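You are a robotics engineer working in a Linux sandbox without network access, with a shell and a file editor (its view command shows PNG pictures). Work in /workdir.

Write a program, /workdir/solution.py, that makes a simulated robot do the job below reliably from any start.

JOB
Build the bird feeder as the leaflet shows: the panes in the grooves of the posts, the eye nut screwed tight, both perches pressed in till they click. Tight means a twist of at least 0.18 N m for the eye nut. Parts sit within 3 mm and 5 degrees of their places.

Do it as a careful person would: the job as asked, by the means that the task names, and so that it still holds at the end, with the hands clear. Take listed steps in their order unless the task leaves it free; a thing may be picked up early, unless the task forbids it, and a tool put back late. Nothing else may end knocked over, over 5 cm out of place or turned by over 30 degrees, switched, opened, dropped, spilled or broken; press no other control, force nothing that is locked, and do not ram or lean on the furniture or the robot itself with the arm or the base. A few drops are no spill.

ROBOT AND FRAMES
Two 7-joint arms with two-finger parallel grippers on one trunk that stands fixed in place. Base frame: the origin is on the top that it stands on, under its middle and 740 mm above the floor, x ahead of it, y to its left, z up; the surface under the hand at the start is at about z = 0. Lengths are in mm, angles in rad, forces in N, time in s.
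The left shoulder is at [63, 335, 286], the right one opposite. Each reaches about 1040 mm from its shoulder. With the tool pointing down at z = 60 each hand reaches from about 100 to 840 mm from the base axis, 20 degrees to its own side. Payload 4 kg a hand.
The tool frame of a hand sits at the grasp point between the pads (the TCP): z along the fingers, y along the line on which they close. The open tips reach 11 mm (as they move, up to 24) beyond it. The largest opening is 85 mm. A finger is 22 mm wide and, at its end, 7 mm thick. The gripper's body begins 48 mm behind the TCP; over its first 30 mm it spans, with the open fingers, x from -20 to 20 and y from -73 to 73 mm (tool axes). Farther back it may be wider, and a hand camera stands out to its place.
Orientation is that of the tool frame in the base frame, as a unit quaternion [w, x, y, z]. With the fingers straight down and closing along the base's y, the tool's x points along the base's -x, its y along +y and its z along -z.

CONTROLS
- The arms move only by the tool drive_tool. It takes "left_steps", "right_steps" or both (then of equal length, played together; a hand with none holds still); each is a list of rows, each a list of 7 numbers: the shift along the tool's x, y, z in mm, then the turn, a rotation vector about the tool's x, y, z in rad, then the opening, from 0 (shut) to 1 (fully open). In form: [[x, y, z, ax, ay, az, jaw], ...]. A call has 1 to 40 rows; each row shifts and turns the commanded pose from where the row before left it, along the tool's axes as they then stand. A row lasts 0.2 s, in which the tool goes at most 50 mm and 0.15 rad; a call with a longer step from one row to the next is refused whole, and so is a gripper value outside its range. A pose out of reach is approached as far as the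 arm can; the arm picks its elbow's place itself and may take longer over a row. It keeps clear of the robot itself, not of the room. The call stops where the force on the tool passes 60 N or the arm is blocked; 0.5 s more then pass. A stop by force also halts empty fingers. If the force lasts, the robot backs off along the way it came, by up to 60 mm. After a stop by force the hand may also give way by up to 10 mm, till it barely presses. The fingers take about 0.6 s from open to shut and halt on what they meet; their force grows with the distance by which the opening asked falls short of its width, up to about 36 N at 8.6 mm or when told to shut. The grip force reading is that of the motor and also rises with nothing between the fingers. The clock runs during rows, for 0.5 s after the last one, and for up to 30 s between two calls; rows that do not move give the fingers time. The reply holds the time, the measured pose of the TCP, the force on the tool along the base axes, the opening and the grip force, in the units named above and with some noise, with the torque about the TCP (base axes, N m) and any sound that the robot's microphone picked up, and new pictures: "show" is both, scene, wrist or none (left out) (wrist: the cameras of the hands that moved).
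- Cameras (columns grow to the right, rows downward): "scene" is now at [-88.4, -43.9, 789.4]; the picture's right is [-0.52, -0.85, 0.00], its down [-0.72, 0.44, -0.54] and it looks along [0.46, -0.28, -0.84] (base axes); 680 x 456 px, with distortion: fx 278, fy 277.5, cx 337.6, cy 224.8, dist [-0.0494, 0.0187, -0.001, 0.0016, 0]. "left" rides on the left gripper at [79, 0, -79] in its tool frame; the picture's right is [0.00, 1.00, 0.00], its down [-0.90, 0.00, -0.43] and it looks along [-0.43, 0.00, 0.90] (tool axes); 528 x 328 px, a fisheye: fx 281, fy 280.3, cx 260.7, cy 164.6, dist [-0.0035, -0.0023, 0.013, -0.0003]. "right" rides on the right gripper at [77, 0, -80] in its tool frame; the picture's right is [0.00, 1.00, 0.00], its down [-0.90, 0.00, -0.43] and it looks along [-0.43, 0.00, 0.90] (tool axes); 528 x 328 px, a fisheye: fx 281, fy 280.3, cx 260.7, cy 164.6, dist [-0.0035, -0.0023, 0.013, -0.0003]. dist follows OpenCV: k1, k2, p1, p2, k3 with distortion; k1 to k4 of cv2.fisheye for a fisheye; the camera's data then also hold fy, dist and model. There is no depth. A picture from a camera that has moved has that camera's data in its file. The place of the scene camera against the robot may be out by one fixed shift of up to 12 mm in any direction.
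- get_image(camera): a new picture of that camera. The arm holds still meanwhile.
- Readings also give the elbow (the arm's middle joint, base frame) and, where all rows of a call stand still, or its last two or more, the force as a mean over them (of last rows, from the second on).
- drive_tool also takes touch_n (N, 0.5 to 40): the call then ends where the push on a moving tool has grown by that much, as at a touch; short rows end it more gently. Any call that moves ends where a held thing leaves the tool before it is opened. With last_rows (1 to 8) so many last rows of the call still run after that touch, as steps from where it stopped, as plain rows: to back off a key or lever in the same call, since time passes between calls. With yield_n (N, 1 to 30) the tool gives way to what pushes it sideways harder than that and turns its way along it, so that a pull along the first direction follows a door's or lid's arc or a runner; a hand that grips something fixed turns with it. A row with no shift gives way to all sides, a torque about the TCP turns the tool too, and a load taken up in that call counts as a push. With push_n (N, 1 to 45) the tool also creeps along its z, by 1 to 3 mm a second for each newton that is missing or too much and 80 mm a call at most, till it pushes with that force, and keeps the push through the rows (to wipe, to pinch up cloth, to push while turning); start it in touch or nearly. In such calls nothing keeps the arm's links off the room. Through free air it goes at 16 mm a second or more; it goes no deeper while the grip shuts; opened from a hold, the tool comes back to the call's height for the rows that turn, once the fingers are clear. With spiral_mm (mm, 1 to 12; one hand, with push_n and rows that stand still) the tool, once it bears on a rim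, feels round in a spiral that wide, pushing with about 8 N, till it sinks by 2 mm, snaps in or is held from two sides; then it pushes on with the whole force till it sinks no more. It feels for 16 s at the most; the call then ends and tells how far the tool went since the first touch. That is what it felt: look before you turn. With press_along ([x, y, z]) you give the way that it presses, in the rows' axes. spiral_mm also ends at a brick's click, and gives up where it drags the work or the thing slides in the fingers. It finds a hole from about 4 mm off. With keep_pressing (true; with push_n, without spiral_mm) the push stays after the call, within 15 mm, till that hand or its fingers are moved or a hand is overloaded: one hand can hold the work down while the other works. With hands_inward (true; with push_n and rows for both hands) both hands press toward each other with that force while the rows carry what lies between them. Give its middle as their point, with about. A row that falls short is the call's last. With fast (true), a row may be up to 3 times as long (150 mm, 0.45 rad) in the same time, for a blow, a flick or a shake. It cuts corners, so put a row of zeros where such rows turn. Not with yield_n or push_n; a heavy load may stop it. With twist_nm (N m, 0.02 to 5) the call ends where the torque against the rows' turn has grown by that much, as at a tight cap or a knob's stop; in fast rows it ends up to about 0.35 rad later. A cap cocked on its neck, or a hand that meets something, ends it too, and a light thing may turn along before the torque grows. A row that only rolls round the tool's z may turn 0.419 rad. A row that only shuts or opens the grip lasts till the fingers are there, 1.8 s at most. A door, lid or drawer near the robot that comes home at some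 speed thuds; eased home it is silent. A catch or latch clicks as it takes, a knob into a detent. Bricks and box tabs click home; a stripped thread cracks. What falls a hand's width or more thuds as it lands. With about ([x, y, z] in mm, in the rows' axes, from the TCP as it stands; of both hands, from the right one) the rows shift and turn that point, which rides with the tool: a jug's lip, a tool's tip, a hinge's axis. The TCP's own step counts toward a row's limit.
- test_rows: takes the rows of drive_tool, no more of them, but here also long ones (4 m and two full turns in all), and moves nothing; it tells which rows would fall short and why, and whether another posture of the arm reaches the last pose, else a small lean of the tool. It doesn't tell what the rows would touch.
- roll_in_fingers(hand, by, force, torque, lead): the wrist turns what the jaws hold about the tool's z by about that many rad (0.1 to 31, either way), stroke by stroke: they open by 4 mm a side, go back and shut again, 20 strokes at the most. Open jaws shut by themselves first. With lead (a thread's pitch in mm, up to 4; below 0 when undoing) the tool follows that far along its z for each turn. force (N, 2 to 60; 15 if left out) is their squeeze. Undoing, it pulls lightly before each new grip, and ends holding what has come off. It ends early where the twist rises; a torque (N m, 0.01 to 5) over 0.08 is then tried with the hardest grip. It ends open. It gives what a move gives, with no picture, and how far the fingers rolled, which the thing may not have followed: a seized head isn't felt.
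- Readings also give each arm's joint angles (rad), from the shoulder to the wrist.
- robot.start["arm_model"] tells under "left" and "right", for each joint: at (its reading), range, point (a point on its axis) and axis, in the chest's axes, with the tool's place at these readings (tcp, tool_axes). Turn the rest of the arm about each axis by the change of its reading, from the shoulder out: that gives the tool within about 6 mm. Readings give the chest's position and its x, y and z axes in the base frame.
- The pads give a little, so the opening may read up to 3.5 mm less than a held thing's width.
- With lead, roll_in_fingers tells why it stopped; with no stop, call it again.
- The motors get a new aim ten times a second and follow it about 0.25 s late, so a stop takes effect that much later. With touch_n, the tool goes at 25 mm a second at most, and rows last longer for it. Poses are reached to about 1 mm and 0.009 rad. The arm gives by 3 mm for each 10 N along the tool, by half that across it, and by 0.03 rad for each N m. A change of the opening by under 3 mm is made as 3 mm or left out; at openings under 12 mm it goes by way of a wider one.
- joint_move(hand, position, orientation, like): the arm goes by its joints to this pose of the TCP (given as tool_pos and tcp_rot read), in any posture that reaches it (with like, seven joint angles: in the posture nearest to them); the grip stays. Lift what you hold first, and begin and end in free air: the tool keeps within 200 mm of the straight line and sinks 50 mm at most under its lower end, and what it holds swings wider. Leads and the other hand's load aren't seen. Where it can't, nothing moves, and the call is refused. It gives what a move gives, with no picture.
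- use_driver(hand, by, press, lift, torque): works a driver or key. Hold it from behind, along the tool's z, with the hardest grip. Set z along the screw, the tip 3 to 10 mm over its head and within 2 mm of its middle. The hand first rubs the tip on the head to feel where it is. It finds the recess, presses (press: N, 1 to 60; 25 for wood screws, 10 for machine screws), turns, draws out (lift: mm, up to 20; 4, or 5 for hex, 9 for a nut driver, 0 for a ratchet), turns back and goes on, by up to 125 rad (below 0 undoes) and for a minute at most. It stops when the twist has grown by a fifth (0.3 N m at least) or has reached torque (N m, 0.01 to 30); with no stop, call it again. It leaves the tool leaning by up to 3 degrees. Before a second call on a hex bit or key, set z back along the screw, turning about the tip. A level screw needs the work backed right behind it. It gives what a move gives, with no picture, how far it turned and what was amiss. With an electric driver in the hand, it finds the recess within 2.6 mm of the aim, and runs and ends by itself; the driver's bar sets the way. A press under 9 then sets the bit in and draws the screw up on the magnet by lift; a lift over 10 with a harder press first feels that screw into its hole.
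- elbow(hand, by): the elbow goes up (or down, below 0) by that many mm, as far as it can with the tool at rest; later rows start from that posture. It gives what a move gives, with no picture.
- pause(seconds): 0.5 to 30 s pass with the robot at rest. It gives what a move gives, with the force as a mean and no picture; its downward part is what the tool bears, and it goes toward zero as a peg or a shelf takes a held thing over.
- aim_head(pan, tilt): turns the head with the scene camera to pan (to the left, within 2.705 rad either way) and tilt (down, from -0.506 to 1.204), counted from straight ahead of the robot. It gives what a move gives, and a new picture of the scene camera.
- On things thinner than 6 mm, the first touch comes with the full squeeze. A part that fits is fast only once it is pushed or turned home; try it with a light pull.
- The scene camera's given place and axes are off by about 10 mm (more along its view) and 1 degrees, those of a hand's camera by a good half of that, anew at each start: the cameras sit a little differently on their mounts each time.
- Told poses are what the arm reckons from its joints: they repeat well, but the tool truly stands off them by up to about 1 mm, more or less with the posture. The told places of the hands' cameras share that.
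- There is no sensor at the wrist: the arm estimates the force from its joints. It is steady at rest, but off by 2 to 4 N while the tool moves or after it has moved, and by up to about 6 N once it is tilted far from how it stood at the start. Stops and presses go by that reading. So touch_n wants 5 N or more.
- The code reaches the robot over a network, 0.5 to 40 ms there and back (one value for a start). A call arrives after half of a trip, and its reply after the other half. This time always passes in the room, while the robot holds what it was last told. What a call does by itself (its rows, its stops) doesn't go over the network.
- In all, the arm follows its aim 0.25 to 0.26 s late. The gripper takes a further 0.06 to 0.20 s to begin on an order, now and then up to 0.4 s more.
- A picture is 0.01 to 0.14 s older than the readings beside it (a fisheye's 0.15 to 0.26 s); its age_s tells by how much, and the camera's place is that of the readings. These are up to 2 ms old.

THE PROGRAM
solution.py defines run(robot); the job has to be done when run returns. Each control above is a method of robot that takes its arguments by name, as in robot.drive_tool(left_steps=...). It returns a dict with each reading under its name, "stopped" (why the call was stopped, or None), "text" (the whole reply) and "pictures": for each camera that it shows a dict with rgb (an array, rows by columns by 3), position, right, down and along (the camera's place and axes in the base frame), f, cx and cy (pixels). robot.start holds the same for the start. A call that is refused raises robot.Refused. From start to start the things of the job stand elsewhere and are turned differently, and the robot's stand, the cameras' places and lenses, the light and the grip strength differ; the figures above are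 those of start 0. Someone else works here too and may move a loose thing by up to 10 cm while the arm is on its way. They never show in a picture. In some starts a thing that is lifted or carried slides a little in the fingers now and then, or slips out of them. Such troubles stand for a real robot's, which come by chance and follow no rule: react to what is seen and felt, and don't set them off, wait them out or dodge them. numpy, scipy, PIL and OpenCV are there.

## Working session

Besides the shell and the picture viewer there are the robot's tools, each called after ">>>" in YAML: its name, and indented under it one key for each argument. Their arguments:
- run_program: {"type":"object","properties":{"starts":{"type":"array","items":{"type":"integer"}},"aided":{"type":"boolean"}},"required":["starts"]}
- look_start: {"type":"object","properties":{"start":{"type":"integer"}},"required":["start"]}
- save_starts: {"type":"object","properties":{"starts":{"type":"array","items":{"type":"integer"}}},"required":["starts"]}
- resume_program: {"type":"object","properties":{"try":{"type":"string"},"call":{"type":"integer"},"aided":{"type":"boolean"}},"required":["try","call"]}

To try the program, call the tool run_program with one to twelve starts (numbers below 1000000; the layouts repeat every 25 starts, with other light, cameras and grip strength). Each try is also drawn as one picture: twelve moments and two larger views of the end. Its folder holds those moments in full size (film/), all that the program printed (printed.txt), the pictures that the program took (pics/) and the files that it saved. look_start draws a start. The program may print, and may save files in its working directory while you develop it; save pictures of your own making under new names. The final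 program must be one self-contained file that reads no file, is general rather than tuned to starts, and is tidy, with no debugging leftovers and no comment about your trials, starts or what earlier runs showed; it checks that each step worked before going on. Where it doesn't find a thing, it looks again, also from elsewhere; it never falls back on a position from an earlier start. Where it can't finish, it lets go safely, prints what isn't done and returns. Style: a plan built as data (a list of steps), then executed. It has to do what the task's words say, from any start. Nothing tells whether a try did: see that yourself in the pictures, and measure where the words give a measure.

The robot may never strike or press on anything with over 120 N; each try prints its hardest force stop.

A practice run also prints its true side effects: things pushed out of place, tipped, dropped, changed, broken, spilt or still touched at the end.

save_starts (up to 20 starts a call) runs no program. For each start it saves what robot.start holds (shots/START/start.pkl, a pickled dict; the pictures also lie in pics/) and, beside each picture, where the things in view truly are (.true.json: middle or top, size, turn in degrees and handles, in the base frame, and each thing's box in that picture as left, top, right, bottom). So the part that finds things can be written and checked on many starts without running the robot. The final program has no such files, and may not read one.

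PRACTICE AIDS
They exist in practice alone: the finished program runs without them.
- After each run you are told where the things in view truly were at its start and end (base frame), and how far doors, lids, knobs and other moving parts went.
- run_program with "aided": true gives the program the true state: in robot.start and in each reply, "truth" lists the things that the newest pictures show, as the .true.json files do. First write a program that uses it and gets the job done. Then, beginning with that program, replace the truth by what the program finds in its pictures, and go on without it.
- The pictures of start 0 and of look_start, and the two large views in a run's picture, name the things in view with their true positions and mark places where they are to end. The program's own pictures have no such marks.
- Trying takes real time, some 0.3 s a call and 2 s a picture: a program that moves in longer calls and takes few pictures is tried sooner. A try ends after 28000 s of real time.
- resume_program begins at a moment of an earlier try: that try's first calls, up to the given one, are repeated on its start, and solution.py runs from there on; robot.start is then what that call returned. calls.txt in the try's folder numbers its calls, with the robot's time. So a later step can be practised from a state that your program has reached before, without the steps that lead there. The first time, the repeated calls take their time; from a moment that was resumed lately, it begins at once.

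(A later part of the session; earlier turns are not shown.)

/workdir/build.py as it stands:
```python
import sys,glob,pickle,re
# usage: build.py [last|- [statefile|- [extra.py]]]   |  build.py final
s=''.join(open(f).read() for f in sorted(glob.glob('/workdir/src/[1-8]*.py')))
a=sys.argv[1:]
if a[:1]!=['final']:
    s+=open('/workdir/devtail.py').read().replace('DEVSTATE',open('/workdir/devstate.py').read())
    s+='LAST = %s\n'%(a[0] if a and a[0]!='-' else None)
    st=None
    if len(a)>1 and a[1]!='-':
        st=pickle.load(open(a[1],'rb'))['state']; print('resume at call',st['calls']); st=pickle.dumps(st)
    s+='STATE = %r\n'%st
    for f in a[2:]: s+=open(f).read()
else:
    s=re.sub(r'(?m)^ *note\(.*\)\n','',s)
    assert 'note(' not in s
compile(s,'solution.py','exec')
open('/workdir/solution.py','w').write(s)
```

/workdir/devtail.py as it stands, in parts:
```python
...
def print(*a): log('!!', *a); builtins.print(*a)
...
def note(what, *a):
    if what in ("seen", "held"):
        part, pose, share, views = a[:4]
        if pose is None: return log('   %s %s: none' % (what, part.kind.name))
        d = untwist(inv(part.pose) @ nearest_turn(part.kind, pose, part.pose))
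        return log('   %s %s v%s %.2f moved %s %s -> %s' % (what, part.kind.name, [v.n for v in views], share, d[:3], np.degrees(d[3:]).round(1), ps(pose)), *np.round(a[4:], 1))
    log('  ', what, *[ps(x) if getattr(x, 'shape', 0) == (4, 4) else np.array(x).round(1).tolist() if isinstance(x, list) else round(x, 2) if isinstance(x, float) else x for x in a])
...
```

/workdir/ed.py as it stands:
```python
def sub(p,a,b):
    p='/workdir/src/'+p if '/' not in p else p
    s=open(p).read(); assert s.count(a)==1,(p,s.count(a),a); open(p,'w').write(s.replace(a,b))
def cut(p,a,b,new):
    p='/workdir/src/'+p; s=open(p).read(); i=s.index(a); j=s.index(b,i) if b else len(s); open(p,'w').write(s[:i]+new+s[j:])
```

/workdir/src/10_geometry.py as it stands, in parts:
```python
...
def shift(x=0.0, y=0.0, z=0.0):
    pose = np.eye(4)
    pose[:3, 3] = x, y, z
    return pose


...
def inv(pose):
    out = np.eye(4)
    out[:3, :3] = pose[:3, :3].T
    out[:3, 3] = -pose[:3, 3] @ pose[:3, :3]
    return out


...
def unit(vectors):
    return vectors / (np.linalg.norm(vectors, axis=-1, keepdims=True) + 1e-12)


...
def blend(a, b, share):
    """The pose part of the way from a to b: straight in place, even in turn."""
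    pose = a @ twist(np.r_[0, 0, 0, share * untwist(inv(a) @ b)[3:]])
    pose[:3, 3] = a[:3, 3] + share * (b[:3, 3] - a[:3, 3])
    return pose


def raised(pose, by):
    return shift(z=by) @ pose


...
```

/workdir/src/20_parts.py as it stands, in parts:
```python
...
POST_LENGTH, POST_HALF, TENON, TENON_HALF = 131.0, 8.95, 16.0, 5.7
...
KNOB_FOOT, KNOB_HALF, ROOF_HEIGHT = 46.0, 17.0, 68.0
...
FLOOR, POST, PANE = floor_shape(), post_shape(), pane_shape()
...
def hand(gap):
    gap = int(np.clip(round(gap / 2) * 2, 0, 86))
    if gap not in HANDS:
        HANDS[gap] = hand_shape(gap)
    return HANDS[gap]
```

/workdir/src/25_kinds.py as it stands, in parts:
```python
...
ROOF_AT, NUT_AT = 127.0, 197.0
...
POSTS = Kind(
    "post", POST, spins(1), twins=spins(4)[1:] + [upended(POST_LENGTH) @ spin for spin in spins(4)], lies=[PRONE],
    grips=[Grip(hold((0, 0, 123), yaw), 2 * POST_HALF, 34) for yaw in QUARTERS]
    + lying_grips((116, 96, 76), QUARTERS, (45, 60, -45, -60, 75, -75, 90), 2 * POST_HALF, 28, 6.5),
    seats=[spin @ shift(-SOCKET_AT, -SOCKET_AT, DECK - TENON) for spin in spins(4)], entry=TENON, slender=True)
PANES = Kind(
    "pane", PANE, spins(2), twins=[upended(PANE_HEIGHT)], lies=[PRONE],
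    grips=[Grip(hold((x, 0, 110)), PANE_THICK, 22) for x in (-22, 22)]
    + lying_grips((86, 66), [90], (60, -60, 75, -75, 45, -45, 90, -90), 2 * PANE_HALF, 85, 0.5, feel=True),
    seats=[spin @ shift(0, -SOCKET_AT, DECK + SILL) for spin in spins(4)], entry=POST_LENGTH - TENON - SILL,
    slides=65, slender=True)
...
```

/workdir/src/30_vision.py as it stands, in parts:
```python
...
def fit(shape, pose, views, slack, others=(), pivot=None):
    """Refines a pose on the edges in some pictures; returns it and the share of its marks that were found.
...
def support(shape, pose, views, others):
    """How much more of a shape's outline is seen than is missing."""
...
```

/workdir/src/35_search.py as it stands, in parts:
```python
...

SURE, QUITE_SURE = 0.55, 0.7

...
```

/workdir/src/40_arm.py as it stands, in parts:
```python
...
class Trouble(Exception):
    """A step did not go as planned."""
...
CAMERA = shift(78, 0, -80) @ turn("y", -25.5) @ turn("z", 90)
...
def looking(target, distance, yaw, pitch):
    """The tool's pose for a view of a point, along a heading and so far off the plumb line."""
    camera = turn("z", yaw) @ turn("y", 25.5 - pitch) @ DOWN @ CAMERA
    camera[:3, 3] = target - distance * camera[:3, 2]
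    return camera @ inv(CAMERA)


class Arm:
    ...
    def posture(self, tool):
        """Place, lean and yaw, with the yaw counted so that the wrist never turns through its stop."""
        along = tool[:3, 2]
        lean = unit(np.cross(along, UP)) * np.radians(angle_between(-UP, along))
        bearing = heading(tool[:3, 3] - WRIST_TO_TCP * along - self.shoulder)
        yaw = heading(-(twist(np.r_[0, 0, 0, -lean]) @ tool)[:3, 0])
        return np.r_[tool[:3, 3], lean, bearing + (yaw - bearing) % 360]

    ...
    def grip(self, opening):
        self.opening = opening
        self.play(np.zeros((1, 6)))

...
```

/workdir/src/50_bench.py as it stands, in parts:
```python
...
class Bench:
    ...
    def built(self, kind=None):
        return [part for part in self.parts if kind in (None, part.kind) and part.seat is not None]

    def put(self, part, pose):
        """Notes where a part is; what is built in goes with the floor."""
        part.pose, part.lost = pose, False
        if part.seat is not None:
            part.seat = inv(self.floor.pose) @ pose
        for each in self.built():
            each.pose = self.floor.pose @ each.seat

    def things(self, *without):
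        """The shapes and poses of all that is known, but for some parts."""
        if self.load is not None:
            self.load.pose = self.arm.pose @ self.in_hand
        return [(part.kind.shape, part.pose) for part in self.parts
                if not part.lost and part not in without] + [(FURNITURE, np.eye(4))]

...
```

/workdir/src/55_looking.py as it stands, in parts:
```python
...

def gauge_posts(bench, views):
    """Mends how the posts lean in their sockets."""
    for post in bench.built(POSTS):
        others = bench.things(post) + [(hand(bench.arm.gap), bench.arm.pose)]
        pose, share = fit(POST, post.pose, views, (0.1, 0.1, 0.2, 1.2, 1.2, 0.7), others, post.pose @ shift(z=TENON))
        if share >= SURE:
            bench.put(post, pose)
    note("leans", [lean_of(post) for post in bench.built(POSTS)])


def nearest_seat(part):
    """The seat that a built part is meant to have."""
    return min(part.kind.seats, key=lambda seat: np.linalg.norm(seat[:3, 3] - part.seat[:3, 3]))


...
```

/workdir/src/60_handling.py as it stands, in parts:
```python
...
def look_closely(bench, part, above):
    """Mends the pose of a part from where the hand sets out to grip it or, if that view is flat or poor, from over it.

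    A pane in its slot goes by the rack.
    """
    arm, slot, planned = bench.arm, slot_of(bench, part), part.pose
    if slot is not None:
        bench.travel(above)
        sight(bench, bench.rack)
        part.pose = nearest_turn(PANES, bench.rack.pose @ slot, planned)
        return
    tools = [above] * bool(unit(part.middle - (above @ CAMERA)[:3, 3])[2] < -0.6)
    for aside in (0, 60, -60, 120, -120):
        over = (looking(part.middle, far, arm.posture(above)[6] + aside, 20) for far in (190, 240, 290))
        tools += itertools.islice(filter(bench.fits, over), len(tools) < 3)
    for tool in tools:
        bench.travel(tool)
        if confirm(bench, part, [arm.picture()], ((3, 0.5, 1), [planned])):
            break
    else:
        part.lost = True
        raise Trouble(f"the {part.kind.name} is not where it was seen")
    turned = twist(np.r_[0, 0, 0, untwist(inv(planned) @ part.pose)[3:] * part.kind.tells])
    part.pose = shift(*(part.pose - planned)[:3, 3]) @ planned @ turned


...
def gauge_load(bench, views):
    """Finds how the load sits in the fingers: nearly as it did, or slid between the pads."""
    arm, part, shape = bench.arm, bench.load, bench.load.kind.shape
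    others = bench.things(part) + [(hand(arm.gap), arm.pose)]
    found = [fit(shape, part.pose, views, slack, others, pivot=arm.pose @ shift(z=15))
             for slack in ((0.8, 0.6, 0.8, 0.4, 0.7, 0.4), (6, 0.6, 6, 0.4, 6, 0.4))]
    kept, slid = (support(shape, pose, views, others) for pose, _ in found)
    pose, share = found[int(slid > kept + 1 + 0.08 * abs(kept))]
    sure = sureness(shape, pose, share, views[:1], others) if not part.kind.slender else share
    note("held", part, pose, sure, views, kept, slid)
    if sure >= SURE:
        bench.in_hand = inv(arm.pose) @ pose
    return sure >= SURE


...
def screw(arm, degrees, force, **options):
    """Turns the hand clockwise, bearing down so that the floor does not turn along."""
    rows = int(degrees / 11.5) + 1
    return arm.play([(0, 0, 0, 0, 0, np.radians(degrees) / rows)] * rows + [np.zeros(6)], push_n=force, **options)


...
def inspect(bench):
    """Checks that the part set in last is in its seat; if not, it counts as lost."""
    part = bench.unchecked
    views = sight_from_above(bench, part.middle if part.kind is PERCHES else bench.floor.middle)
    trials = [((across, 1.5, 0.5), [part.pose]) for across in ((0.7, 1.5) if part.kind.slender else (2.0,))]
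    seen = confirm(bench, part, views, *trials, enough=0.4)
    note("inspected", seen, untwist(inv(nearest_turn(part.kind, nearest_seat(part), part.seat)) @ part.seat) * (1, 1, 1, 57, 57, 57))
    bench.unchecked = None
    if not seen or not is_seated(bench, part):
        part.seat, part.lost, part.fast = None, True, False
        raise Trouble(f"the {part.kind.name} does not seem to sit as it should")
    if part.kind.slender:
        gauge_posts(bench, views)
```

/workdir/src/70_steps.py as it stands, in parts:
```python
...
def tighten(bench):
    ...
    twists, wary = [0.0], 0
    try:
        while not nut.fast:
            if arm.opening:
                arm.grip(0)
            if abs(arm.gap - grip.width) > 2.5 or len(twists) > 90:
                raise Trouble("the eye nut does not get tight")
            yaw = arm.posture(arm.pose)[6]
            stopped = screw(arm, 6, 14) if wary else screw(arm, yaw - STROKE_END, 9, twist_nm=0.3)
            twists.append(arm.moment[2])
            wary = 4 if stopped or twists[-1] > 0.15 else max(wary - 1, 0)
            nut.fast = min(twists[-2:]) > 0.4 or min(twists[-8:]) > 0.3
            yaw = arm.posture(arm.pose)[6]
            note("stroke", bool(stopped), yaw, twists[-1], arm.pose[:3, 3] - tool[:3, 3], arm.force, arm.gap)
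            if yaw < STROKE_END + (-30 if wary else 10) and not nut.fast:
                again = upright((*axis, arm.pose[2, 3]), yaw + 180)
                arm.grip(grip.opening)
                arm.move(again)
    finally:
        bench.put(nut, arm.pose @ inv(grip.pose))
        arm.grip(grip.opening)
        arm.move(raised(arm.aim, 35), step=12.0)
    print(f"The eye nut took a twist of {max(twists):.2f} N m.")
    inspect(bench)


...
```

View /workdir/runs/019_start3/film.png

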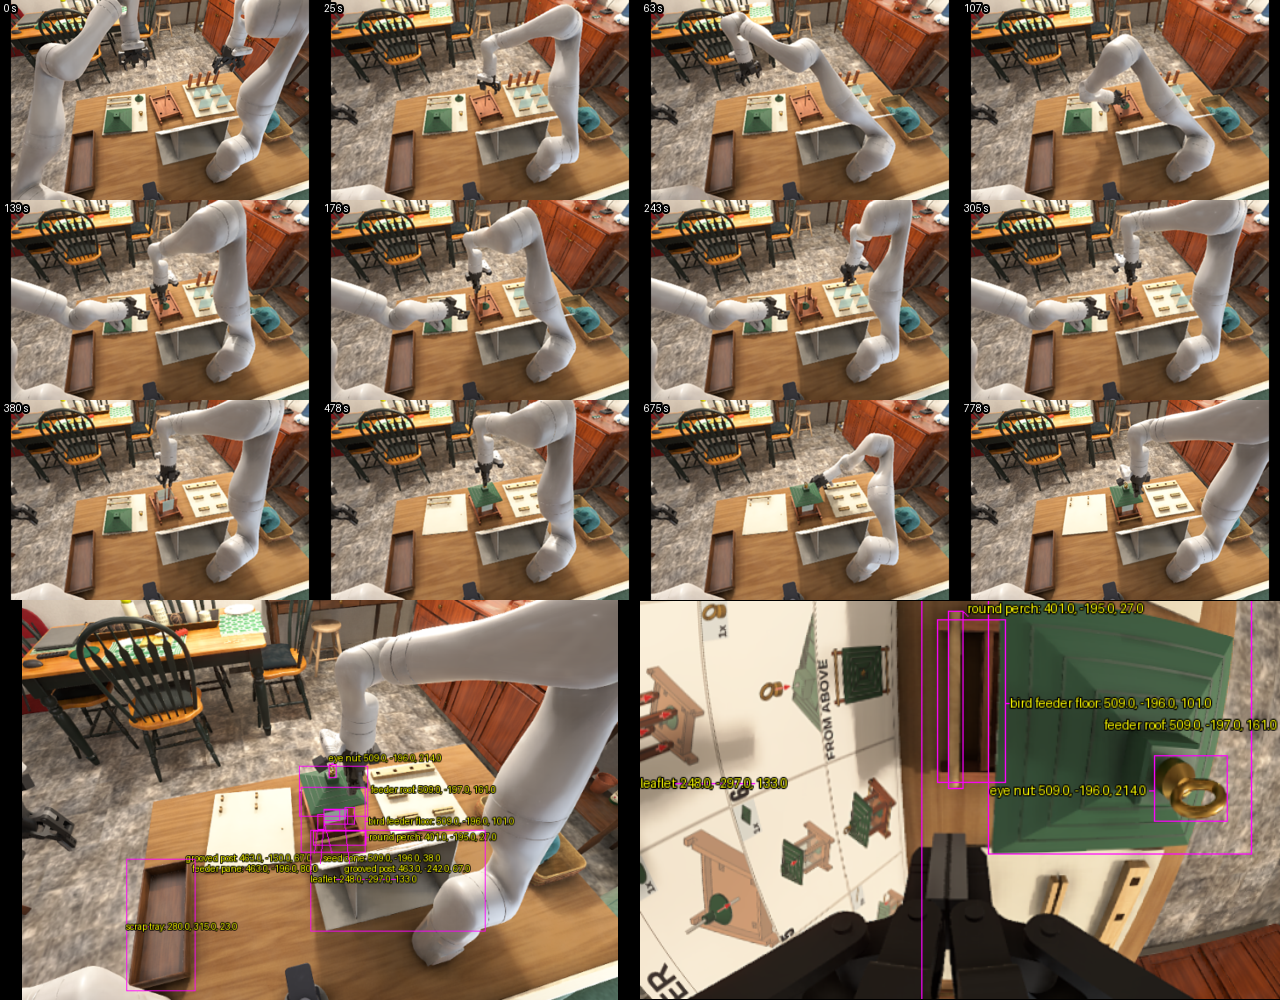

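```bash
cd /workdir && sed -n '/^STEP 10/,$p' runs/019_start7/log.txt | cut -c1-190 | head -110
```

```text
STEP 10 slide pane 3 into its grooves after call 180 t 364.9 cpu 36
   grip 3.21 [ 529.62 -598.61  118.12] [180.   -0.  -89.9] [ 575.06 -272.33  140.1 ] [-179.9    0.1    5.3] 24
   seen board with the rack v[58] 0.77 moved [ 0.66 -0.06  0.14] [ 0.  -0.1 -0. ] -> [ 530.18 -514.69    0.23] [ 0.  -0.1  0.1]
   gripped 2.8 [-0.11 -0.27  0.42]
   seen floor v[59] 0.79 moved [ 0.24 -0.19  0.08] [-0.1 -0.  -0. ] -> [ 548.92 -228.5     0.3 ] [0.  0.  5.3]
   side 60 0.87 [-0.37  0.41 -0.03]
   leans [[-1.1, 3.7], [-0.0, 0.5], [0.1, 0.2], [-0.0, 0.0]]
   held pane v[59, 60] 0.69 moved [-0.25 -0.12 -0.16] [-0.2  0.3 -0.1] -> [ 553.88 -273.51  147.48] [  -0.2    0.3 -174.7] 10.2 9.8
   entered True 102.83 [-0.1 -0.5  2.8]
   seen floor v[61] 0.80 moved [-0.16  0.39 -0.37] [ 0. -0. -0.] -> [ 548.72 -228.13   -0.07] [0.1 0.  5.3]
   side 62 0.88 [ 0.12 -0.34  0.46]
   leans [[1.7, -0.5], [-0.1, 0.6], [0.3, -0.0], [-0.1, -0.1]]
   held pane v[61, 62] 0.73 moved [-0.37  0.07 -0.87] [ 0.  -0.1  0.3] -> [ 552.77 -273.05  147.3 ] [   0.1   -0.  -176.7] 11.1 11.9
   entered False 95.21 [-0.9  0.1  0.1]
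   lowered 23.31 [ 0.2 -0.5  0.1]
   seen floor v[63] 0.81 moved [-0.1  -0.05 -0.41] [-0.1  0.   0.1] -> [ 548.63 -228.18   -0.48] [-0.   0.   5.4]
   side 64 0.89 [0.12 0.1  0.41]
   seen pane v[63, 64] 1.00 moved [-0.   -0.01  0.6 ] [-0.1  0.  -0.4] -> [ 552.95 -273.96   30.13] [  -0.1   -0.  -175. ]
   inspected 1.0 [-0.   -0.01  0.6  -0.08  0.   -0.36]
   leans [[-0.0, -0.1], [-0.1, 0.5], [0.2, -0.1], [0.1, -0.3]]
STEP 11 slide pane 4 into its grooves after call 203 t 403.3 cpu 38
   grip 2.89 [ 430.13 -599.07  118.11] [-179.9    0.   -89.9] [ 596.57 -245.73  139.49] [180.   -0.  -84.6] 0
   seen board with the rack v[65] 0.87 moved [-0.42 -0.59  0.47] [-0.   0.1 -0.1] -> [ 529.76 -515.28    0.7 ] [-0.  0.  0.]
   gripped 2.8 [-0.19 -0.22  0.66]
   seen floor v[66] 0.81 moved [ 0.31 -0.53  0.68] [-0.1 -0.  -0.1] -> [ 548.99 -228.68    0.2 ] [-0.1  0.   5.3]
   side 67 0.89 [-0.28  0.44 -0.82]
   leans [[-0.0, -0.0], [-0.1, 0.8], [0.1, -0.0], [0.2, 0.1]]
   held pane v[66, 67] 0.50 moved [-0.99  0.27 -1.27] [0.  0.3 0.2] -> [ 595.48 -225.36  145.31] [-0.3  0.2 95.4] 6.7 6.3
   seen floor v[68] 0.82 moved [-0.1   0.12  0.08] [-0. -0.  0.] -> [ 548.88 -228.57    0.27] [-0.1  0.   5.3]
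   side 69 0.89 [ 0.06 -0.1  -0.04]
   leans [[-0.0, 0.1], [-0.1, 1.0], [0.3, -0.2], [0.2, 0.2]]
   held pane v[68, 69] 0.52 moved [-1.02  0.41 -1.25] [0.  0.3 0.1] -> [ 595.44 -225.3   146.33] [-0.3  0.3 95.3] 6.8 6.0
   seen floor v[70] 0.84 moved [-0.19 -0.38 -0.02] [ 0. -0.  0.] -> [ 548.72 -228.97    0.25] [-0.1  0.   5.3]
   side 71 0.88 [0.16 0.36 0.  ]
   leans [[-0.1, 0.2], [-0.0, 0.6], [0.6, -0.5], [0.4, 0.4]]
   held pane v[70, 71] 0.50 moved [-1.21  0.73 -1.34] [ 0.1  0.3 -0. ] -> [ 595.54 -224.62  147.03] [-0.2  0.3 95.2] 5.3 4.9
   seen floor v[72] 0.85 moved [0.41 0.27 0.12] [ 0.1  0.  -0.1] -> [ 549.1  -228.65    0.37] [0.  0.  5.2]
   side 73 0.89 [-0.43 -0.28 -0.04]
   leans [[0.0, 0.3], [-0.1, 0.9], [1.2, -1.1], [0.3, 0.4]]
   held pane v[72, 73] 0.53 moved [-0.95  0.09 -1.21] [-0.1  0.2  0.2] -> [ 594.38 -225.94  147.13] [ 0.3  0.5 95.4] 7.4 6.5
   seen floor v[74] 0.86 moved [-0.13 -0.34  0.05] [-0.  -0.   0.1] -> [ 549.   -229.      0.41] [0.  0.  5.3]
   side 75 0.85 [ 0.14  0.28 -0.14]
   leans [[0.1, 0.4], [-0.1, 0.9], [0.8, -0.6], [0.3, 0.5]]
   held pane v[74, 75] 0.52 moved [-1.72  0.24 -1.35] [0.1 0.6 0.1] -> [ 595.89 -226.3   146.99] [ 0.2  0.3 94.8] 6.2 6.2
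   seen floor v[76] 0.86 moved [ 0.01 -0.04 -0.02] [ 0. -0. -0.] -> [ 549.01 -229.04    0.39] [0.  0.  5.3]
   side 77 0.9 [ 0.07 -0.02  0.03]
   leans [[-0.0, 0.5], [-0.1, 1.0], [0.6, -0.5], [0.4, 0.6]]
   held pane v[76, 77] 0.52 moved [-1.25  0.24 -1.15] [0.  0.3 0.1] -> [ 595.86 -225.83  147.19] [ 0.2  0.1 94.8] 7.0 6.9
   seen floor v[78] 0.85 moved [-0.03  0.26 -0.  ] [ 0.1 -0.  -0. ] -> [ 548.96 -228.78    0.39] [0.1 0.  5.3]
   side 79 0.89 [ 0.04 -0.26 -0.08]
   leans [[0.1, 0.4], [-0.0, 1.0], [0.5, -0.3], [0.4, 0.5]]
   held pane v[78, 79] 0.48 moved [-1.48  0.47 -1.19] [0.1 0.4 0.1] -> [ 595.42 -226.17  146.99] [-0.2  0.4 95.3] 6.0 6.1
   seen floor v[80] 0.85 moved [-0.1  -0.06  0.05] [-0.  0. -0.] -> [ 548.86 -228.85    0.43] [0.  0.  5.3]
   side 81 0.89 [ 0.12 -0.06 -0.05]
   leans [[0.1, 0.4], [0.1, 1.1], [0.6, -0.4], [0.4, 0.5]]
   held pane v[80, 81] 0.49 moved [-1.33  0.54 -1.14] [0.1 0.3 0.2] -> [ 595.34 -226.02  147.03] [-0.2  0.3 95.4] 6.0 5.6
   seen floor v[82] 0.83 moved [ 0.01 -0.23 -0.09] [ 0. -0.  0.] -> [ 548.89 -229.08    0.34] [ 0.  -0.   5.3]
   side 83 0.88 [0.05 0.23 0.08]
   leans [[0.1, 0.4], [0.1, 0.8], [1.8, -1.5], [0.4, 0.6]]
   held pane v[82, 83] 0.47 moved [-1.46  0.32 -1.27] [-0.   0.3  0.1] -> [ 594.57 -226.13  146.84] [ 0.2  0.2 95.3] 5.1 5.1
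   seen floor v[84] 0.85 moved [ 0.15  0.28 -0.05] [ 0.  -0.  -0.1] -> [ 549.01 -228.79    0.29] [ 0.1 -0.   5.2]
   side 85 0.89 [-0.19 -0.33  0.05]
   leans [[0.1, 0.4], [0.1, 0.8], [1.2, -0.9], [0.5, 0.5]]
   held pane v[84, 85] 0.53 moved [-1.15  0.17 -1.04] [ 0.   0.2 -0. ] -> [ 596.15 -226.12  146.84] [ 0.2  0.2 94.4] 7.9 7.6
   seen floor v[86] 0.85 moved [-0.29  0.06  0.07] [-0.  0.  0.] -> [ 548.71 -228.75    0.35] [ 0.  -0.   5.3]
   side 87 0.89 [ 0.29 -0.08 -0.08]
   leans [[0.0, 0.4], [0.2, 0.9], [2.0, -1.9], [0.5, 0.6]]
   held pane v[86, 87] 0.49 moved [-1.14  0.52 -1.06] [0.  0.1 0. ] -> [ 594.6  -225.86  147.82] [ 0.2  0.1 95. ] 5.0 5.6
   seen floor v[88] 0.83 moved [-0.02 -0.12 -0.17] [-0.  -0.   0.1] -> [ 548.71 -228.87    0.18] [ 0.  -0.   5.3]
   side 89 0.9 [0.06 0.02 0.13]
   leans [[0.1, 0.5], [0.2, 1.0], [0.9, -0.7], [0.5, 0.6]]
   held pane v[88, 89] 0.50 moved [-1.31  0.39 -1.26] [ 0.1  0.2 -0. ] -> [ 594.91 -226.11  147.52] [ 0.2  0.2 94.4] 6.1 6.9
!! slide pane 4 into its grooves: the pane does not go in
   seen board with the rack v[90] 0.93 moved [-0.05  0.17 -0.21] [0.  0.  0.1] -> [ 529.7  -515.11    0.49] [0.  0.  0.1]
   held pane v[90] 0.86 moved [-0.18  0.42 -0.09] [-0.1  0.  -0.1] -> [ 429.   -578.05   42.04] [-0.2  0.4 89.8] 4.0 5.0
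   entered False 11.44 [ 1.  -1.   1.2]
   lowered 0.24 [-0.3  0.2  2.3]
   grip 2.85 [ 429.88 -599.25  118.54] [180.    0.  -89.9] [ 596.47 -246.59  140.19] [-180.     0.   -84.7] 24
   seen board with the rack v[91] 0.89 moved [ 0.13 -0.24  0.07] [-0. -0. -0.] -> [ 529.83 -515.35    0.56] [-0.   0.   0.1]
   gripped 2.8 [-0.2  -0.01  0.17]
   seen floor v[92] 0.84 moved [ 0.29 -0.18  0.09] [0. 0. 0.] -> [ 549.01 -229.01    0.27] [ 0.  -0.   5.3]
   side 93 0.89 [-0.27  0.16 -0.09]
   leans [[0.0, 0.5], [0.2, 0.9], [0.7, -0.6], [0.5, 0.7]]
   held pane v[92, 93] 0.50 moved [-1.47  0.31 -0.8 ] [-0.   0.2  0. ] -> [ 595.4  -225.87  147.68] [-0.1  0.2 95. ] 5.6 5.6
   seen floor v[94] 0.86 moved [ 0.02 -0.03 -0.14] [-0.  0. -0.] -> [ 549.04 -229.04    0.13] [ 0.  -0.   5.3]
   side 95 0.89 [-0.01  0.03  0.13]
   leans [[0.1, 0.5], [0.1, 1.0], [0.6, -0.5], [0.5, 0.7]]
   held pane v[94, 95] 0.51 moved [-1.45  0.31 -1.03] [-0.  -0.3  0.1] -> [ 595.29 -225.85  147.45] [-0.1 -0.4 95.1] 5.5 7.3
   seen floor v[96] 0.86 moved [-0.03 -0.03 -0.01] [-0.  0.  0.] -> [ 549.01 -229.08    0.12] [0.  0.  5.3]
   side 97 0.9 [0.   0.03 0.02]
   leans [[0.0, 0.5], [0.1, 1.0], [0.6, -0.5], [0.5, 0.6]]
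   held pane v[96, 97] 0.50 moved [-1.43  0.33 -0.89] [-0.   0.2  0.2] -> [ 595.27 -225.83  147.59] [-0.1  0.2 95.1] 6.1 6.9
   seen floor v[98] 0.85 moved [-0.19  0.27 -0.07] [ 0. -0. -0.] -> [ 548.8  -228.83    0.06] [ 0.  -0.   5.3]
   side 99 0.9 [ 0.15 -0.14  0.1 ]
   leans [[0.0, 0.4], [0.2, 0.8], [1.7, -1.6], [0.5, 0.6]]
   held pane v[98, 99] 0.48 moved [-1.62  0.48 -1.02] [-0.   0.4  0. ] -> [ 595.04 -226.06  147.36] [-0.1  0.4 95.5] 4.9 5.5
   seen floor v[100] 0.84 moved [ 0.21 -0.12  0.37] [ 0.   0.1 -0. ] -> [ 549.02 -228.93    0.42] [0.  0.  5.3]
   side 101 0.9 [-0.1  -0.01 -0.44]
   leans [[0.1, 0.4], [-0.0, 0.8], [1.3, -1.1], [0.5, 0.5]]
   held pane v[100, 101] 0.50 moved [-1.64  0.05 -0.79] [-0.   0.3  0.1] -> [ 595.58 -225.81  146.7 ] [-0.1  0.3 94.7] 5.9 7.3
   seen floor v[102] 0.84 moved [-0.15  0.19 -0.16] [ 0. -0. -0.] -> [ 548.85 -228.75    0.26] [0.1 0.  5.3]
   side 103 0.87 [-0.02 -0.02  0.26]
   leans [[0.3, 0.2], [-0.0, 1.0], [1.8, -1.6], [0.5, 0.4]]
   held pane v[102, 103] 0.49 moved [-1.58  0.43 -1.01] [-0.   0.3 -0. ] -> [ 595.5  -225.98  147.08] [-0.1  0.3 94.6] 6.1 7.0
   seen floor v[104] 0.86 moved [-0.05  0.03 -0.13] [-0. -0.  0.] -> [ 548.81 -228.72    0.13] [ 0.  -0.   5.3]
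   side 105 0.9 [ 0.07 -0.07  0.12]
   leans [[0.8, -0.1], [-0.4, 1.8], [2.8, -3.2], [0.4, 0.1]]
   held pane v[104, 105] 0.51 moved [-1.28  0.39 -0.98] [-0.   0.3 -0. ] -> [ 595.51 -225.68  147.11] [-0.1  0.2 94.6] 6.7 6.3
   seen floor v[106] 0.84 moved [-0.17 -0.07  0.11] [ 0. -0.  0.] -> [ 548.64 -228.81    0.23] [ 0.1 -0.   5.3]
   side 107 0.85 [ 0.27  0.06 -0.14]
```

```bash
cd /workdir && sed -n '/^STEP 11/,$p' runs/019_start7/log.txt | cut -c1-170 | tail -62; cat vv.py
```

```text
   push 1 1.48 None [0.2 0.6 0.4]
   seen floor v[111] 0.59 moved [-0.38  0.04  0.08] [-0.2 -0.  -0.2] -> [ 548.6  -228.45   -0.1 ] [-0.1 -0.   5.1]
   side 112 0.78 [ 0.25 -0.06 -0.05]
   leans [[2.8, 0.6], [2.2, -2.9], [4.2, -6.2], [0.2, 1.5]]
   push 0 4.17 None [ 0.  -0.2  0.3]
   push 1 1.48 None [-0.5  0.5  0.8]
   seen floor v[113] 0.61 moved [ 0.36  0.16 -0.17] [ 0.1 -0.   0.1] -> [ 548.94 -228.26   -0.27] [-0.  -0.   5.2]
   side 114 0.77 [-0.25 -0.23  0.09]
   leans [[2.8, 0.6], [2.2, -2.9], [4.2, -6.2], [0.2, 1.5]]
   push 0 4.17 None [ 0.3 -0.5 -0.1]
   push 1 1.48 None [-0.7  0.   0.8]
   seen floor v[115] 0.58 moved [-0.32 -0.17  0.04] [ 0.  0. -0.] -> [ 548.64 -228.45   -0.23] [-0.  -0.   5.2]
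   side 116 0.77 [0.18 0.61 0.28]
   leans [[2.8, 0.6], [2.2, -2.9], [4.2, -6.2], [0.2, 1.5]]
   grip 2.73 [ 429.92 -599.66  118.37] [180.    0.  -89.9] [ 592.44 -202.37  139.77] [180.    0.   95.2] 24
   seen board with the rack v[117] 0.88 moved [0.19 0.16 0.07] [-0.  0. -0.] -> [ 529.9  -515.29    0.41] [0.  0.1 0.1]
   gripped 2.8 [-0.3 -0.2  0.3]
   seen floor v[118] 0.63 moved [-0.29  0.06  0.11] [0.  0.1 0.1] -> [ 548.35 -228.42   -0.13] [-0.   0.1  5.2]
   side 119 0.76 [ 0.27 -0.2  -0.28]
   leans [[2.8, 0.6], [2.2, -2.9], [4.2, -6.2], [-1.8, 1.1]]
   held pane v[118, 119] 0.59 moved [ 1.89 -0.86 -1.67] [-0.1 -0.3 -0.5] -> [ 596.3  -228.14  146.8 ] [  0.2  -0.2 -88.3] 2.6 1.7
   entered True 102.02 [0.9 0.1 1.3]
   seen floor v[120] 0.61 moved [ 0.51 -0.14 -0.06] [-0. -0.  0.] -> [ 548.88 -228.51   -0.19] [-0.1  0.1  5.3]
   side 121 0.78 [-0.44  0.22  0.2 ]
   leans [[2.8, 0.6], [2.2, -2.9], [4.2, -6.2], [-1.8, 1.1]]
   held pane v[120, 121] 0.62 moved [ 0.58  0.37 -0.27] [ 0.1 -0.  -0.3] -> [ 595.68 -226.65  147.31] [ -0.2   0.6 -89.4] 5.0 4.6
   entered False 96.01 [-0.5 -1.4  0.9]
   lowered 24.31 [-1.1 -0.7 -0.6]
   seen floor v[122] 0.56 moved [-0.21  0.46  0.26] [-0.1 -0.  -0.1] -> [ 548.62 -228.07    0.07] [-0.1  0.1  5.1]
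   side 123 0.75 [ 0.1  -0.32 -0.23]
   seen pane v[122, 123] 1.00 moved [0.16 1.13 0.04] [-1.   0.4 -0.2] -> [ 595.61 -223.97   30.06] [ -1.1   0.2 -85.1]
   inspected 1.0 [ 0.16  1.13  0.04 -1.03  0.35 -0.2 ]
   leans [[2.8, 0.6], [2.2, -2.9], [4.2, -6.2], [-1.8, 1.1]]
STEP 12 set the roof on after call 353 t 625.2 cpu 55
   push 0 4.17 None [ 0.1 -0.4  0.8]
   seen floor v[124] 0.50 moved [-0.07  0.16 -0.14] [ 0.1  0.1 -0.2] -> [ 548.54 -227.92   -0.07] [0.  0.1 4.9]
!! set the roof on: the floor is not where it was
   seen floor v[125, 126, 127] 0.57 moved [-0.05 -0.13 -0.33] [ 0.1 -0.1  0.1] -> [ 548.58 -228.2    -0.25] [-0.  -0.   5.2]
   push 0 4.17 None [ 0.8 -0.4  0.8]
   seen floor v[128] 0.54 moved [0.66 0.28 0.09] [ 0.1  0.2 -0.2] -> [ 549.22 -227.87   -0.16] [0.  0.1 5. ]
!! set the roof on: the floor is not where it was
   seen floor v[129, 130, 131] 0.55 moved [ 0.12 -0.02  0.15] [-0.1  0.   0. ] -> [ 548.71 -228.21   -0.1 ] [-0.1 -0.   5.2]
   seen board with the rack v[132, 133, 134] 0.95 moved [-0.1   0.46 -0.23] [-0.1 -0.1  0. ] -> [ 529.8  -514.83    0.19] [-0.1 -0.   0.1]
   seen floor v[132, 133, 134] 0.58 moved [-0.09 -0.05  0.12] [-0.   0.1  0. ] -> [ 548.5  -228.27   -0.13] [-0.   0.   5.3]
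   push 0 4.17 None [ 0.  -0.6  0.9]
   seen floor v[135] 0.52 moved [0.66 0.3  0.16] [ 0.   0.2 -0.1] -> [ 549.13 -227.9     0.02] [-0.   0.2  5.1]
!! set the roof on: the floor is not where it was
   seen floor v[136, 137, 138] 0.56 moved [-0.03 -0.06  0.03] [-0.  -0.  -0.1] -> [ 548.47 -228.33   -0.1 ] [-0.1  0.   5.2]
   push 0 4.17 None [-0.1 -0.4  0.3]
   seen floor v[139] 0.50 moved [0.44 0.45 0.09] [ 0.1  0.1 -0.2] -> [ 548.88 -227.84   -0.01] [0.  0.1 5. ]
!! set the roof on: the floor is not where it was
   seen floor v[140, 141, 142] 0.55 moved [ 0.03  0.18 -0.07] [ 0. -0.  0.] -> [ 548.48 -228.15   -0.17] [-0.1 -0.   5.2]
   seen board with the rack v[143, 144, 145] 0.94 moved [-0.14 -0.38  0.41] [ 0.1  0.  -0. ] -> [ 529.66 -515.21    0.6 ] [0.  0.  0.1]
   seen floor v[143, 144, 145] 0.56 moved [ 0.11 -0.25  0.3 ] [ 0.1 -0.  -0.2] -> [ 548.6  -228.57    0.2 ] [-0.  0.  5.]
   push 0 4.17 None [ 1.4  1.  -0.2]
   seen floor v[146] 0.52 moved [ 0.51  0.73 -0.35] [ 0.1  0.2 -0.1] -> [ 549.05 -227.79   -0.15] [0.  0.2 4.9]
!! set the roof on: the floor is not where it was
   seen floor v[147, 148, 149] 0.55 moved [-0.02  0.37 -0.34] [0.  0.  0.2] -> [ 548.55 -228.21   -0.15] [-0.   0.   5.2]
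   push 0 4.17 None [ 1.5  0.3 -0.4]
   seen floor v[150] 0.51 moved [0.32 0.35 0.21] [ 0.   0.1 -0.3] -> [ 548.83 -227.83    0.06] [0.  0.1 4.9]
!! set the roof on: the floor is not where it was
!! GAVE UP at 12 set the roof on
from dev import *
ALL = [FLOORS, CONES, POSTS, PANES, ROOFS, NUTS, PERCHES, RACKS, BOARDS]
def lv(run,n):
    f=glob.glob('/workdir/runs/%03d_*/v%03d.pkl'%(run,n))[0] if isinstance(run,int) else glob.glob('/workdir/runs/%s/v%03d.pkl'%(run,n))[0]
    d=ld(f); v=View(d['pic'],d['tool'],d['gap'],d['mount'],d['cast'] if d.get('cast') is not None else table_tone([d['pic']])); v.d=d; s=d['state']
    v.items=[(ALL[k].shape,p) for k,p,q in s['parts']] if s else []; v.fix=[]
    v.load=s and s['load']; v.n=n
    return v
def raw(v,sc=1,label=True):
    im=cv2.resize(v.rgb[:,:,::-1].clip(0,255).astype(np.uint8),None,fx=sc,fy=sc,interpolation=cv2.INTER_CUBIC)
    if label: cv2.putText(im,str(v.n),(4,14),0,0.5,(0,255,255),1)
    return im
if __name__=='__main__':
    run=sys.argv[1]; run=int(run) if run.isdigit() else run; sc=float(sys.argv[2]); ims=[]
    for a in sys.argv[3:]:
        v=lv(run,int(a.rstrip('o')))
        ims.append(show(v,v.items+v.fix,sc,crop=False) if a.endswith('o') else raw(v,sc))
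    sheet(ims)
```

```bash
cd /workdir && python3 vv.py 019_start7 1.5 66 67 104o 105o
```

```text
(no output)
```

View /workdir/v/a.png

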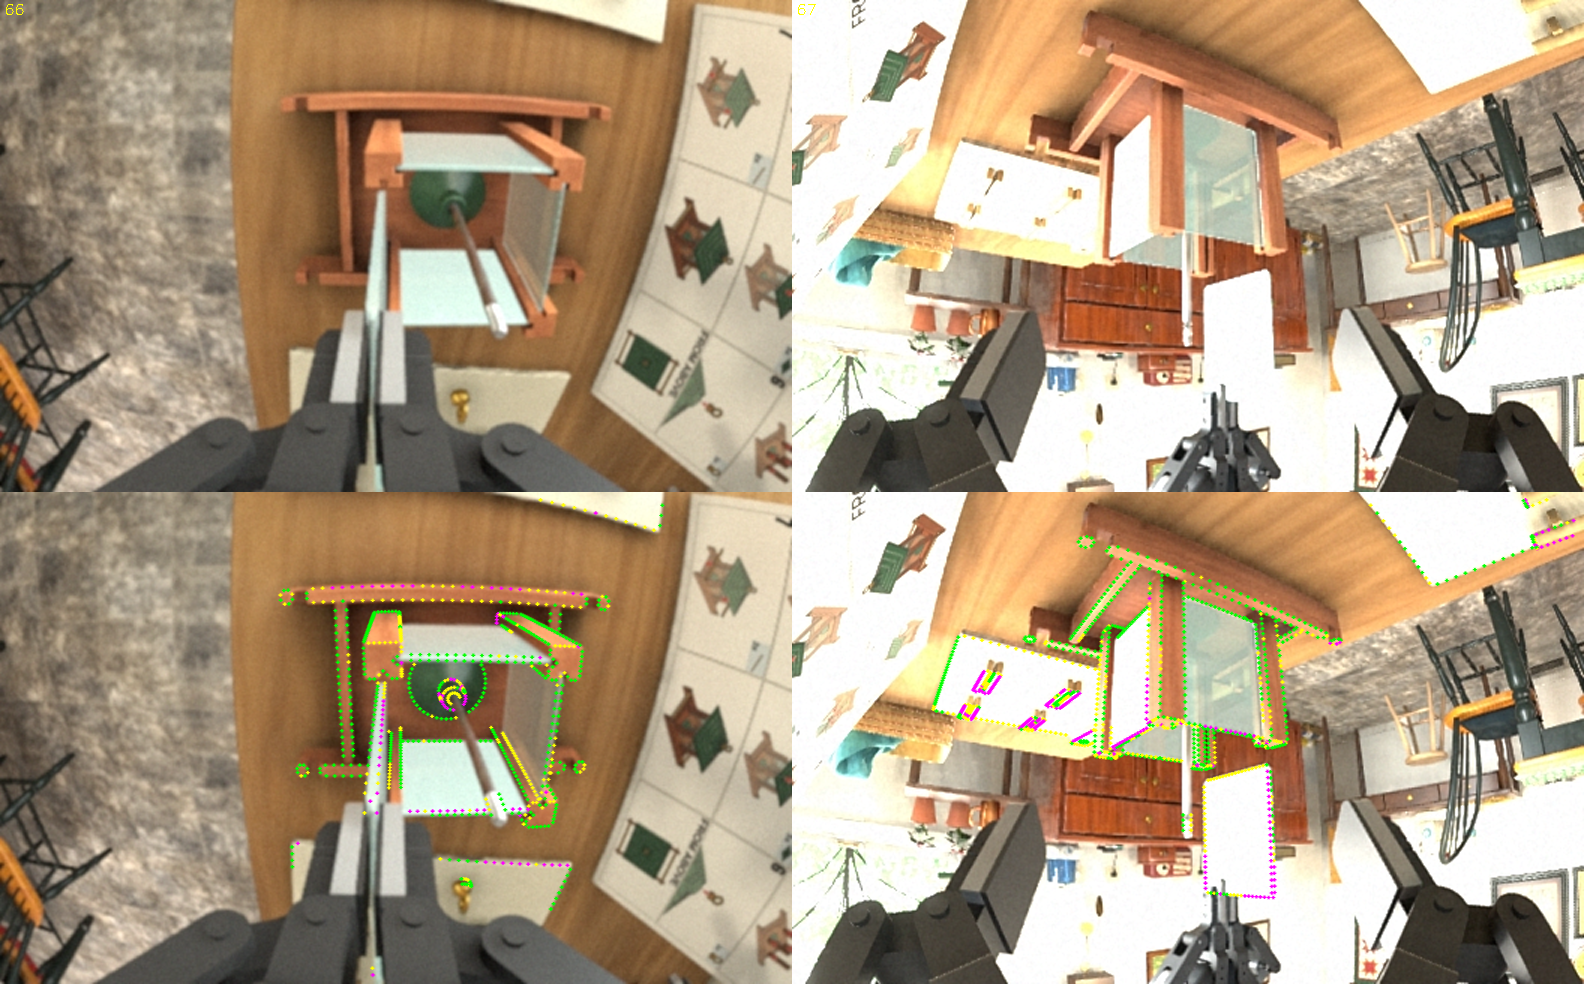

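```bash
cd /workdir && cat > e1.py <<'E'
from ed import *
cut('55_looking.py','def gauge_posts(','    note("leans"','''def gauge_posts(bench, views):
    """Mends how the posts lean in their sockets: nearly as they did, or hardly at all."""
    for post in bench.built(POSTS):
        others = bench.things(post) + [(hand(bench.arm.gap), bench.arm.pose)]
        starts = [blend(bench.floor.pose @ nearest_seat(post), post.pose, share) for share in (0.8, 0.0)]
        found = [fit(POST, start, views, (0.1, 0.1, 0.2, 1.2, 1.2, 0.7), others, start @ shift(z=TENON)) for start in starts]
        pose, share = max(found, key=lambda each: support(POST, each[0], views, others))
        bench.put(post, pose if share >= FAINT else starts[0])
''')
sub('35_search.py','SURE, QUITE_SURE = 0.55, 0.7','FAINT, SURE, QUITE_SURE = 0.4, 0.55, 0.7')
sub('60_handling.py','''    if sure >= SURE:
        bench.in_hand = inv(arm.pose) @ pose
    return sure >= SURE''','''    if sure >= FAINT:
        bench.in_hand = inv(arm.pose) @ pose
    return sure >= FAINT''')
sub('60_handling.py','enough=0.4)','enough=FAINT)')
sub('60_handling.py','''    if part.kind.slender:
        gauge_posts(bench, views)''','''    if part.kind is PANES:
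        bench.put(part, bench.floor.pose @ nearest_seat(part))
    if part.kind.slender:
        gauge_posts(bench, views)''')
sub('60_handling.py','''    tools = [above] * bool(unit(part.middle - (above @ CAMERA)[:3, 3])[2] < -0.6)
    for aside in (0, 60, -60, 120, -120):
        over = (looking(part.middle, far, arm.posture(above)[6] + aside, 20) for far in (190, 240, 290))
        tools += itertools.islice(filter(bench.fits, over), len(tools) < 3)
    for tool in tools:
''','''    tools = []
    for aside in (0, 60, -60, 120, -120):
        over = (looking(part.middle, far, arm.posture(above)[6] + aside, pitch) for pitch in (20, 35) for far in (190, 240, 290))
        tools += itertools.islice(filter(bench.fits, over), len(tools) < 2)
    steep = unit(part.middle - (above @ CAMERA)[:3, 3])[2] < -0.55
    for tool in [above] + tools if steep else tools + [above]:
''')
sub('70_steps.py','min(twists[-2:]) > 0.4 or min(twists[-8:]) > 0.3','sum(twists[-4:]) > 4 * 0.35 or sum(twists[-8:]) > 8 * 0.28')
sub('70_steps.py','screw(arm, 6, 14)','screw(arm, 6, 16)')
sub('70_steps.py','{max(twists):.2f}','{np.mean(twists[-3:]):.2f}')
E
python3 e1.py; grep stroke runs/019_start3/log.txt runs/018_start3/log.txt | awk '{print $3,$4,$5}' | tr '\n' ';'; sed -n '1,/^STEP 14/p' runs/019_start3/log.txt | grep -E 'STEP|held|entered|lowered|inspected|spiral|push|!!' | cut -c1-110
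```

```text
False 89.84 0.03;False 90.32 0.08;False 89.68 -0.05;False 90.0 0.01;False 90.32 -0.04;False 89.84 0.02;False 90.49 -0.06;True 146.65 0.03;False 140.74 0.09;False 134.82 0.1;False 128.66 0.04;False 122.67 0.11;False 89.84 0.09;False 89.84 -0.07;False 90.16 0.04;False 90.4 0.06;True 255.46 -0.13;False 249.8 0.15;False 243.85 0.22;False 238.0 0.27;False 232.31 0.2;False 226.16 0.5;False 220.5 0.3;False 214.44 0.28;False 208.49 0.52;False 202.73 0.44;False 90.16 0.06;False 90.16 -0.1;False 90.16 -0.15;False 90.4 -0.03;False 90.32 0.11;False 89.84 0.02;False 90.08 -0.01;False 90.0 -0.03;False 90.0 0.12;False 90.16 -0.11;True 90.32 0.23;False 84.41 0.21;False 78.55 0.14;False 72.75 0.07;False 67.16 0.15;False 60.93 0.29;False 54.92 0.14;False 229.03 0.18;False 223.07 0.25;False 217.34 0.22;False 211.1 0.3;False 205.43 0.35;False 199.34 0.41;False 193.44 0.64;STEP 0 move the left hand aside after call 0 t 0 cpu 0
STEP 1 find the floor after call 1 t 5.7 cpu 0
STEP 2 find the other parts after call 17 t 36.3 cpu 3
STEP 3 set the seed cone over the rod after call 30 t 68.0 cpu 14
   held seed cone v[15] 0.81 moved [-0.06 -0.17  1.  ] [-0.2 -0.6 -0. ] -> [ 509.63 -196.52  217.48] [ -0.4  -
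   entered False 175.97 [0.9 1.7 0.7]
   lowered 1.07 [ 2.2 -0.4  0.7]
   inspected 0.78 [-0.37 -0.15 -0.23 -0.06  0.28 -0.02]
STEP 4 set post 1 in its socket after call 47 t 113.7 cpu 15
   held post v[18, 19] 0.78 moved [-0.2  -0.54 -0.38] [-0.1 -0.2 -0. ] -> [ 458.19 -153.39   32.65] [ -0.3  -0
   entered False 8.67 [-0.2  1.1  2. ]
   lowered -0.13 [0.8 3.2 2.7]
   inspected 0.86 [-0.6  -0.5  -0.02 -0.28  0.36  0.28]
STEP 5 set post 2 in its socket after call 66 t 151.9 cpu 17
   held post v[23, 24] 0.86 moved [0.6  1.49 0.17] [ 0.8 -0.2  0.2] -> [ 552.   -145.78   32.47] [   0.8   -0.
   entered False 8.46 [-0.9  2.1  0.6]
   lowered -0.84 [-0.6  2.5  1. ]
   inspected 0.9 [-0.08  0.01 -0.01  0.01 -0.01  0.06]
STEP 6 set post 3 in its socket after call 83 t 179.0 cpu 19
   held post v[28, 29] 0.85 moved [ 0.31  0.56 -0.5 ] [ 0.3 -0.3  0. ] -> [ 560.03 -235.44   32.28] [ 0.2 -0.5
   entered False 8.57 [-1.2  2.   0.6]
   lowered -0.13 [-1.  -0.8  1.6]
   inspected 0.86 [-0.09 -0.28  0.15 -0.09  0.07  1.14]
STEP 7 set post 4 in its socket after call 101 t 209.2 cpu 20
   held post v[33, 34] 0.90 moved [-0.    0.5   0.47] [0.2 0.  0. ] -> [ 469.23 -244.55   33.39] [ 0.1 -0.   5
   entered False 8.0 [-0.9  0.2  0.5]
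   lowered -0.1 [-1.   1.2  0.7]
   inspected 0.83 [ 0.04 -0.63  0.17 -0.31  0.08  0.21]
STEP 8 slide pane 1 into its grooves after call 119 t 238.9 cpu 22
   held pane v[38, 39] 0.83 moved [-0.04 -0.67  0.5 ] [-0.3 -0.1 -0.2] -> [ 506.12 -147.89  147.85] [  -0.2   
   entered False 95.69 [1.8 1.5 0.9]
   lowered 0.39 [-0.7  1.2  3.3]
   inspected 1.0 [ 0.17  0.3   0.67 -0.16 -0.2   0.33]
STEP 9 slide pane 2 into its grooves after call 137 t 272.4 cpu 24
   held pane v[43, 44] 0.85 moved [-0.11  0.2  -0.59] [-0.1  0.1  0.1] -> [ 556.43 -189.6   148.68] [ -0.1  -0
   entered False 96.07 [-0.2  0.6  0.8]
   lowered -0.33 [-0.5  2.5  1.2]
   inspected 1.0 [-0.01  1.02  0.61 -0.85  0.01  0.19]
STEP 10 slide pane 3 into its grooves after call 155 t 306.2 cpu 25
   held pane v[48, 49] 0.88 moved [-0.04  0.46 -0.1 ] [-0.1 -0.  -0. ] -> [ 465.3  -199.02  147.82] [-0.2 -0. 
   entered False 94.71 [-0.8  0.4  1.5]
   lowered 0.11 [-1.2  1.6  1.9]
   inspected 1.0 [-0.02  0.81 -0.53  0.19  0.02  0.1 ]
STEP 11 slide pane 4 into its grooves after call 173 t 340.8 cpu 26
   held pane v[53, 54] 0.85 moved [ 0.01 -0.21 -0.34] [-0.5 -0.1  0.1] -> [ 514.82 -239.25  146.83] [  -0.7   
   entered False 95.04 [1.3 1.1 1.1]
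   lowered 0.24 [-1.6 -0.3  2.9]
   inspected 0.94 [ 0.    0.15  1.36 -0.18 -0.    0.84]
STEP 12 set the roof on after call 191 t 372.6 cpu 28
   held roof v[58] 0.95 moved [ 0.36 -0.51  0.22] [ 0.1  0.  -0.2] -> [ 510.27 -195.05  215.87] [   0.1   -0.1
   entered False 66.66 [0.2 0.  1.1]
   lowered 0.86 [1.2 0.7 0.4]
   inspected 0.85 [ 0.11 -0.01 -0.08  0.08 -0.11 -0.01]
STEP 13 start the eye nut on the rod after call 209 t 408.8 cpu 29
   held eye nut v[61] 0.93 moved [-0.4  -0.16 -0.34] [-0.  -0.2 -0. ] -> [ 511.39 -194.17  216.3 ] [  0.1  -0.
   entered True 3.9 [ 0.6 -1.9  2.7]
   inspected 0.77 [ -0.48   0.45   4.44  -0.1   -0.3  -35.7 ]
STEP 14 screw the eye nut tight after call 224 t 435.0 cpu 30
```

```bash
cd /workdir && cat > e1.py <<'E'
from ed import *
sub('70_steps.py','''        bench.put(nut, arm.pose @ inv(grip.pose))
''','''        pose = arm.pose @ inv(grip.pose)
        clear_of_roof = max(pose[2, 3] - (ROOF_AT + ROOF_HEIGHT), 0)
        bench.put(nut, raised(pose, ROOF_AT + ROOF_HEIGHT + clear_of_roof - pose[2, 3]))
''')
sub('70_steps.py','''    print(f"The eye nut took''','''    if clear_of_roof > 2:
        nut.fast = False
        raise Trouble("the eye nut binds before it is down")
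    print(f"The eye nut took''')
E
python3 e1.py; python3 build.py
```

```text
(no output)
```

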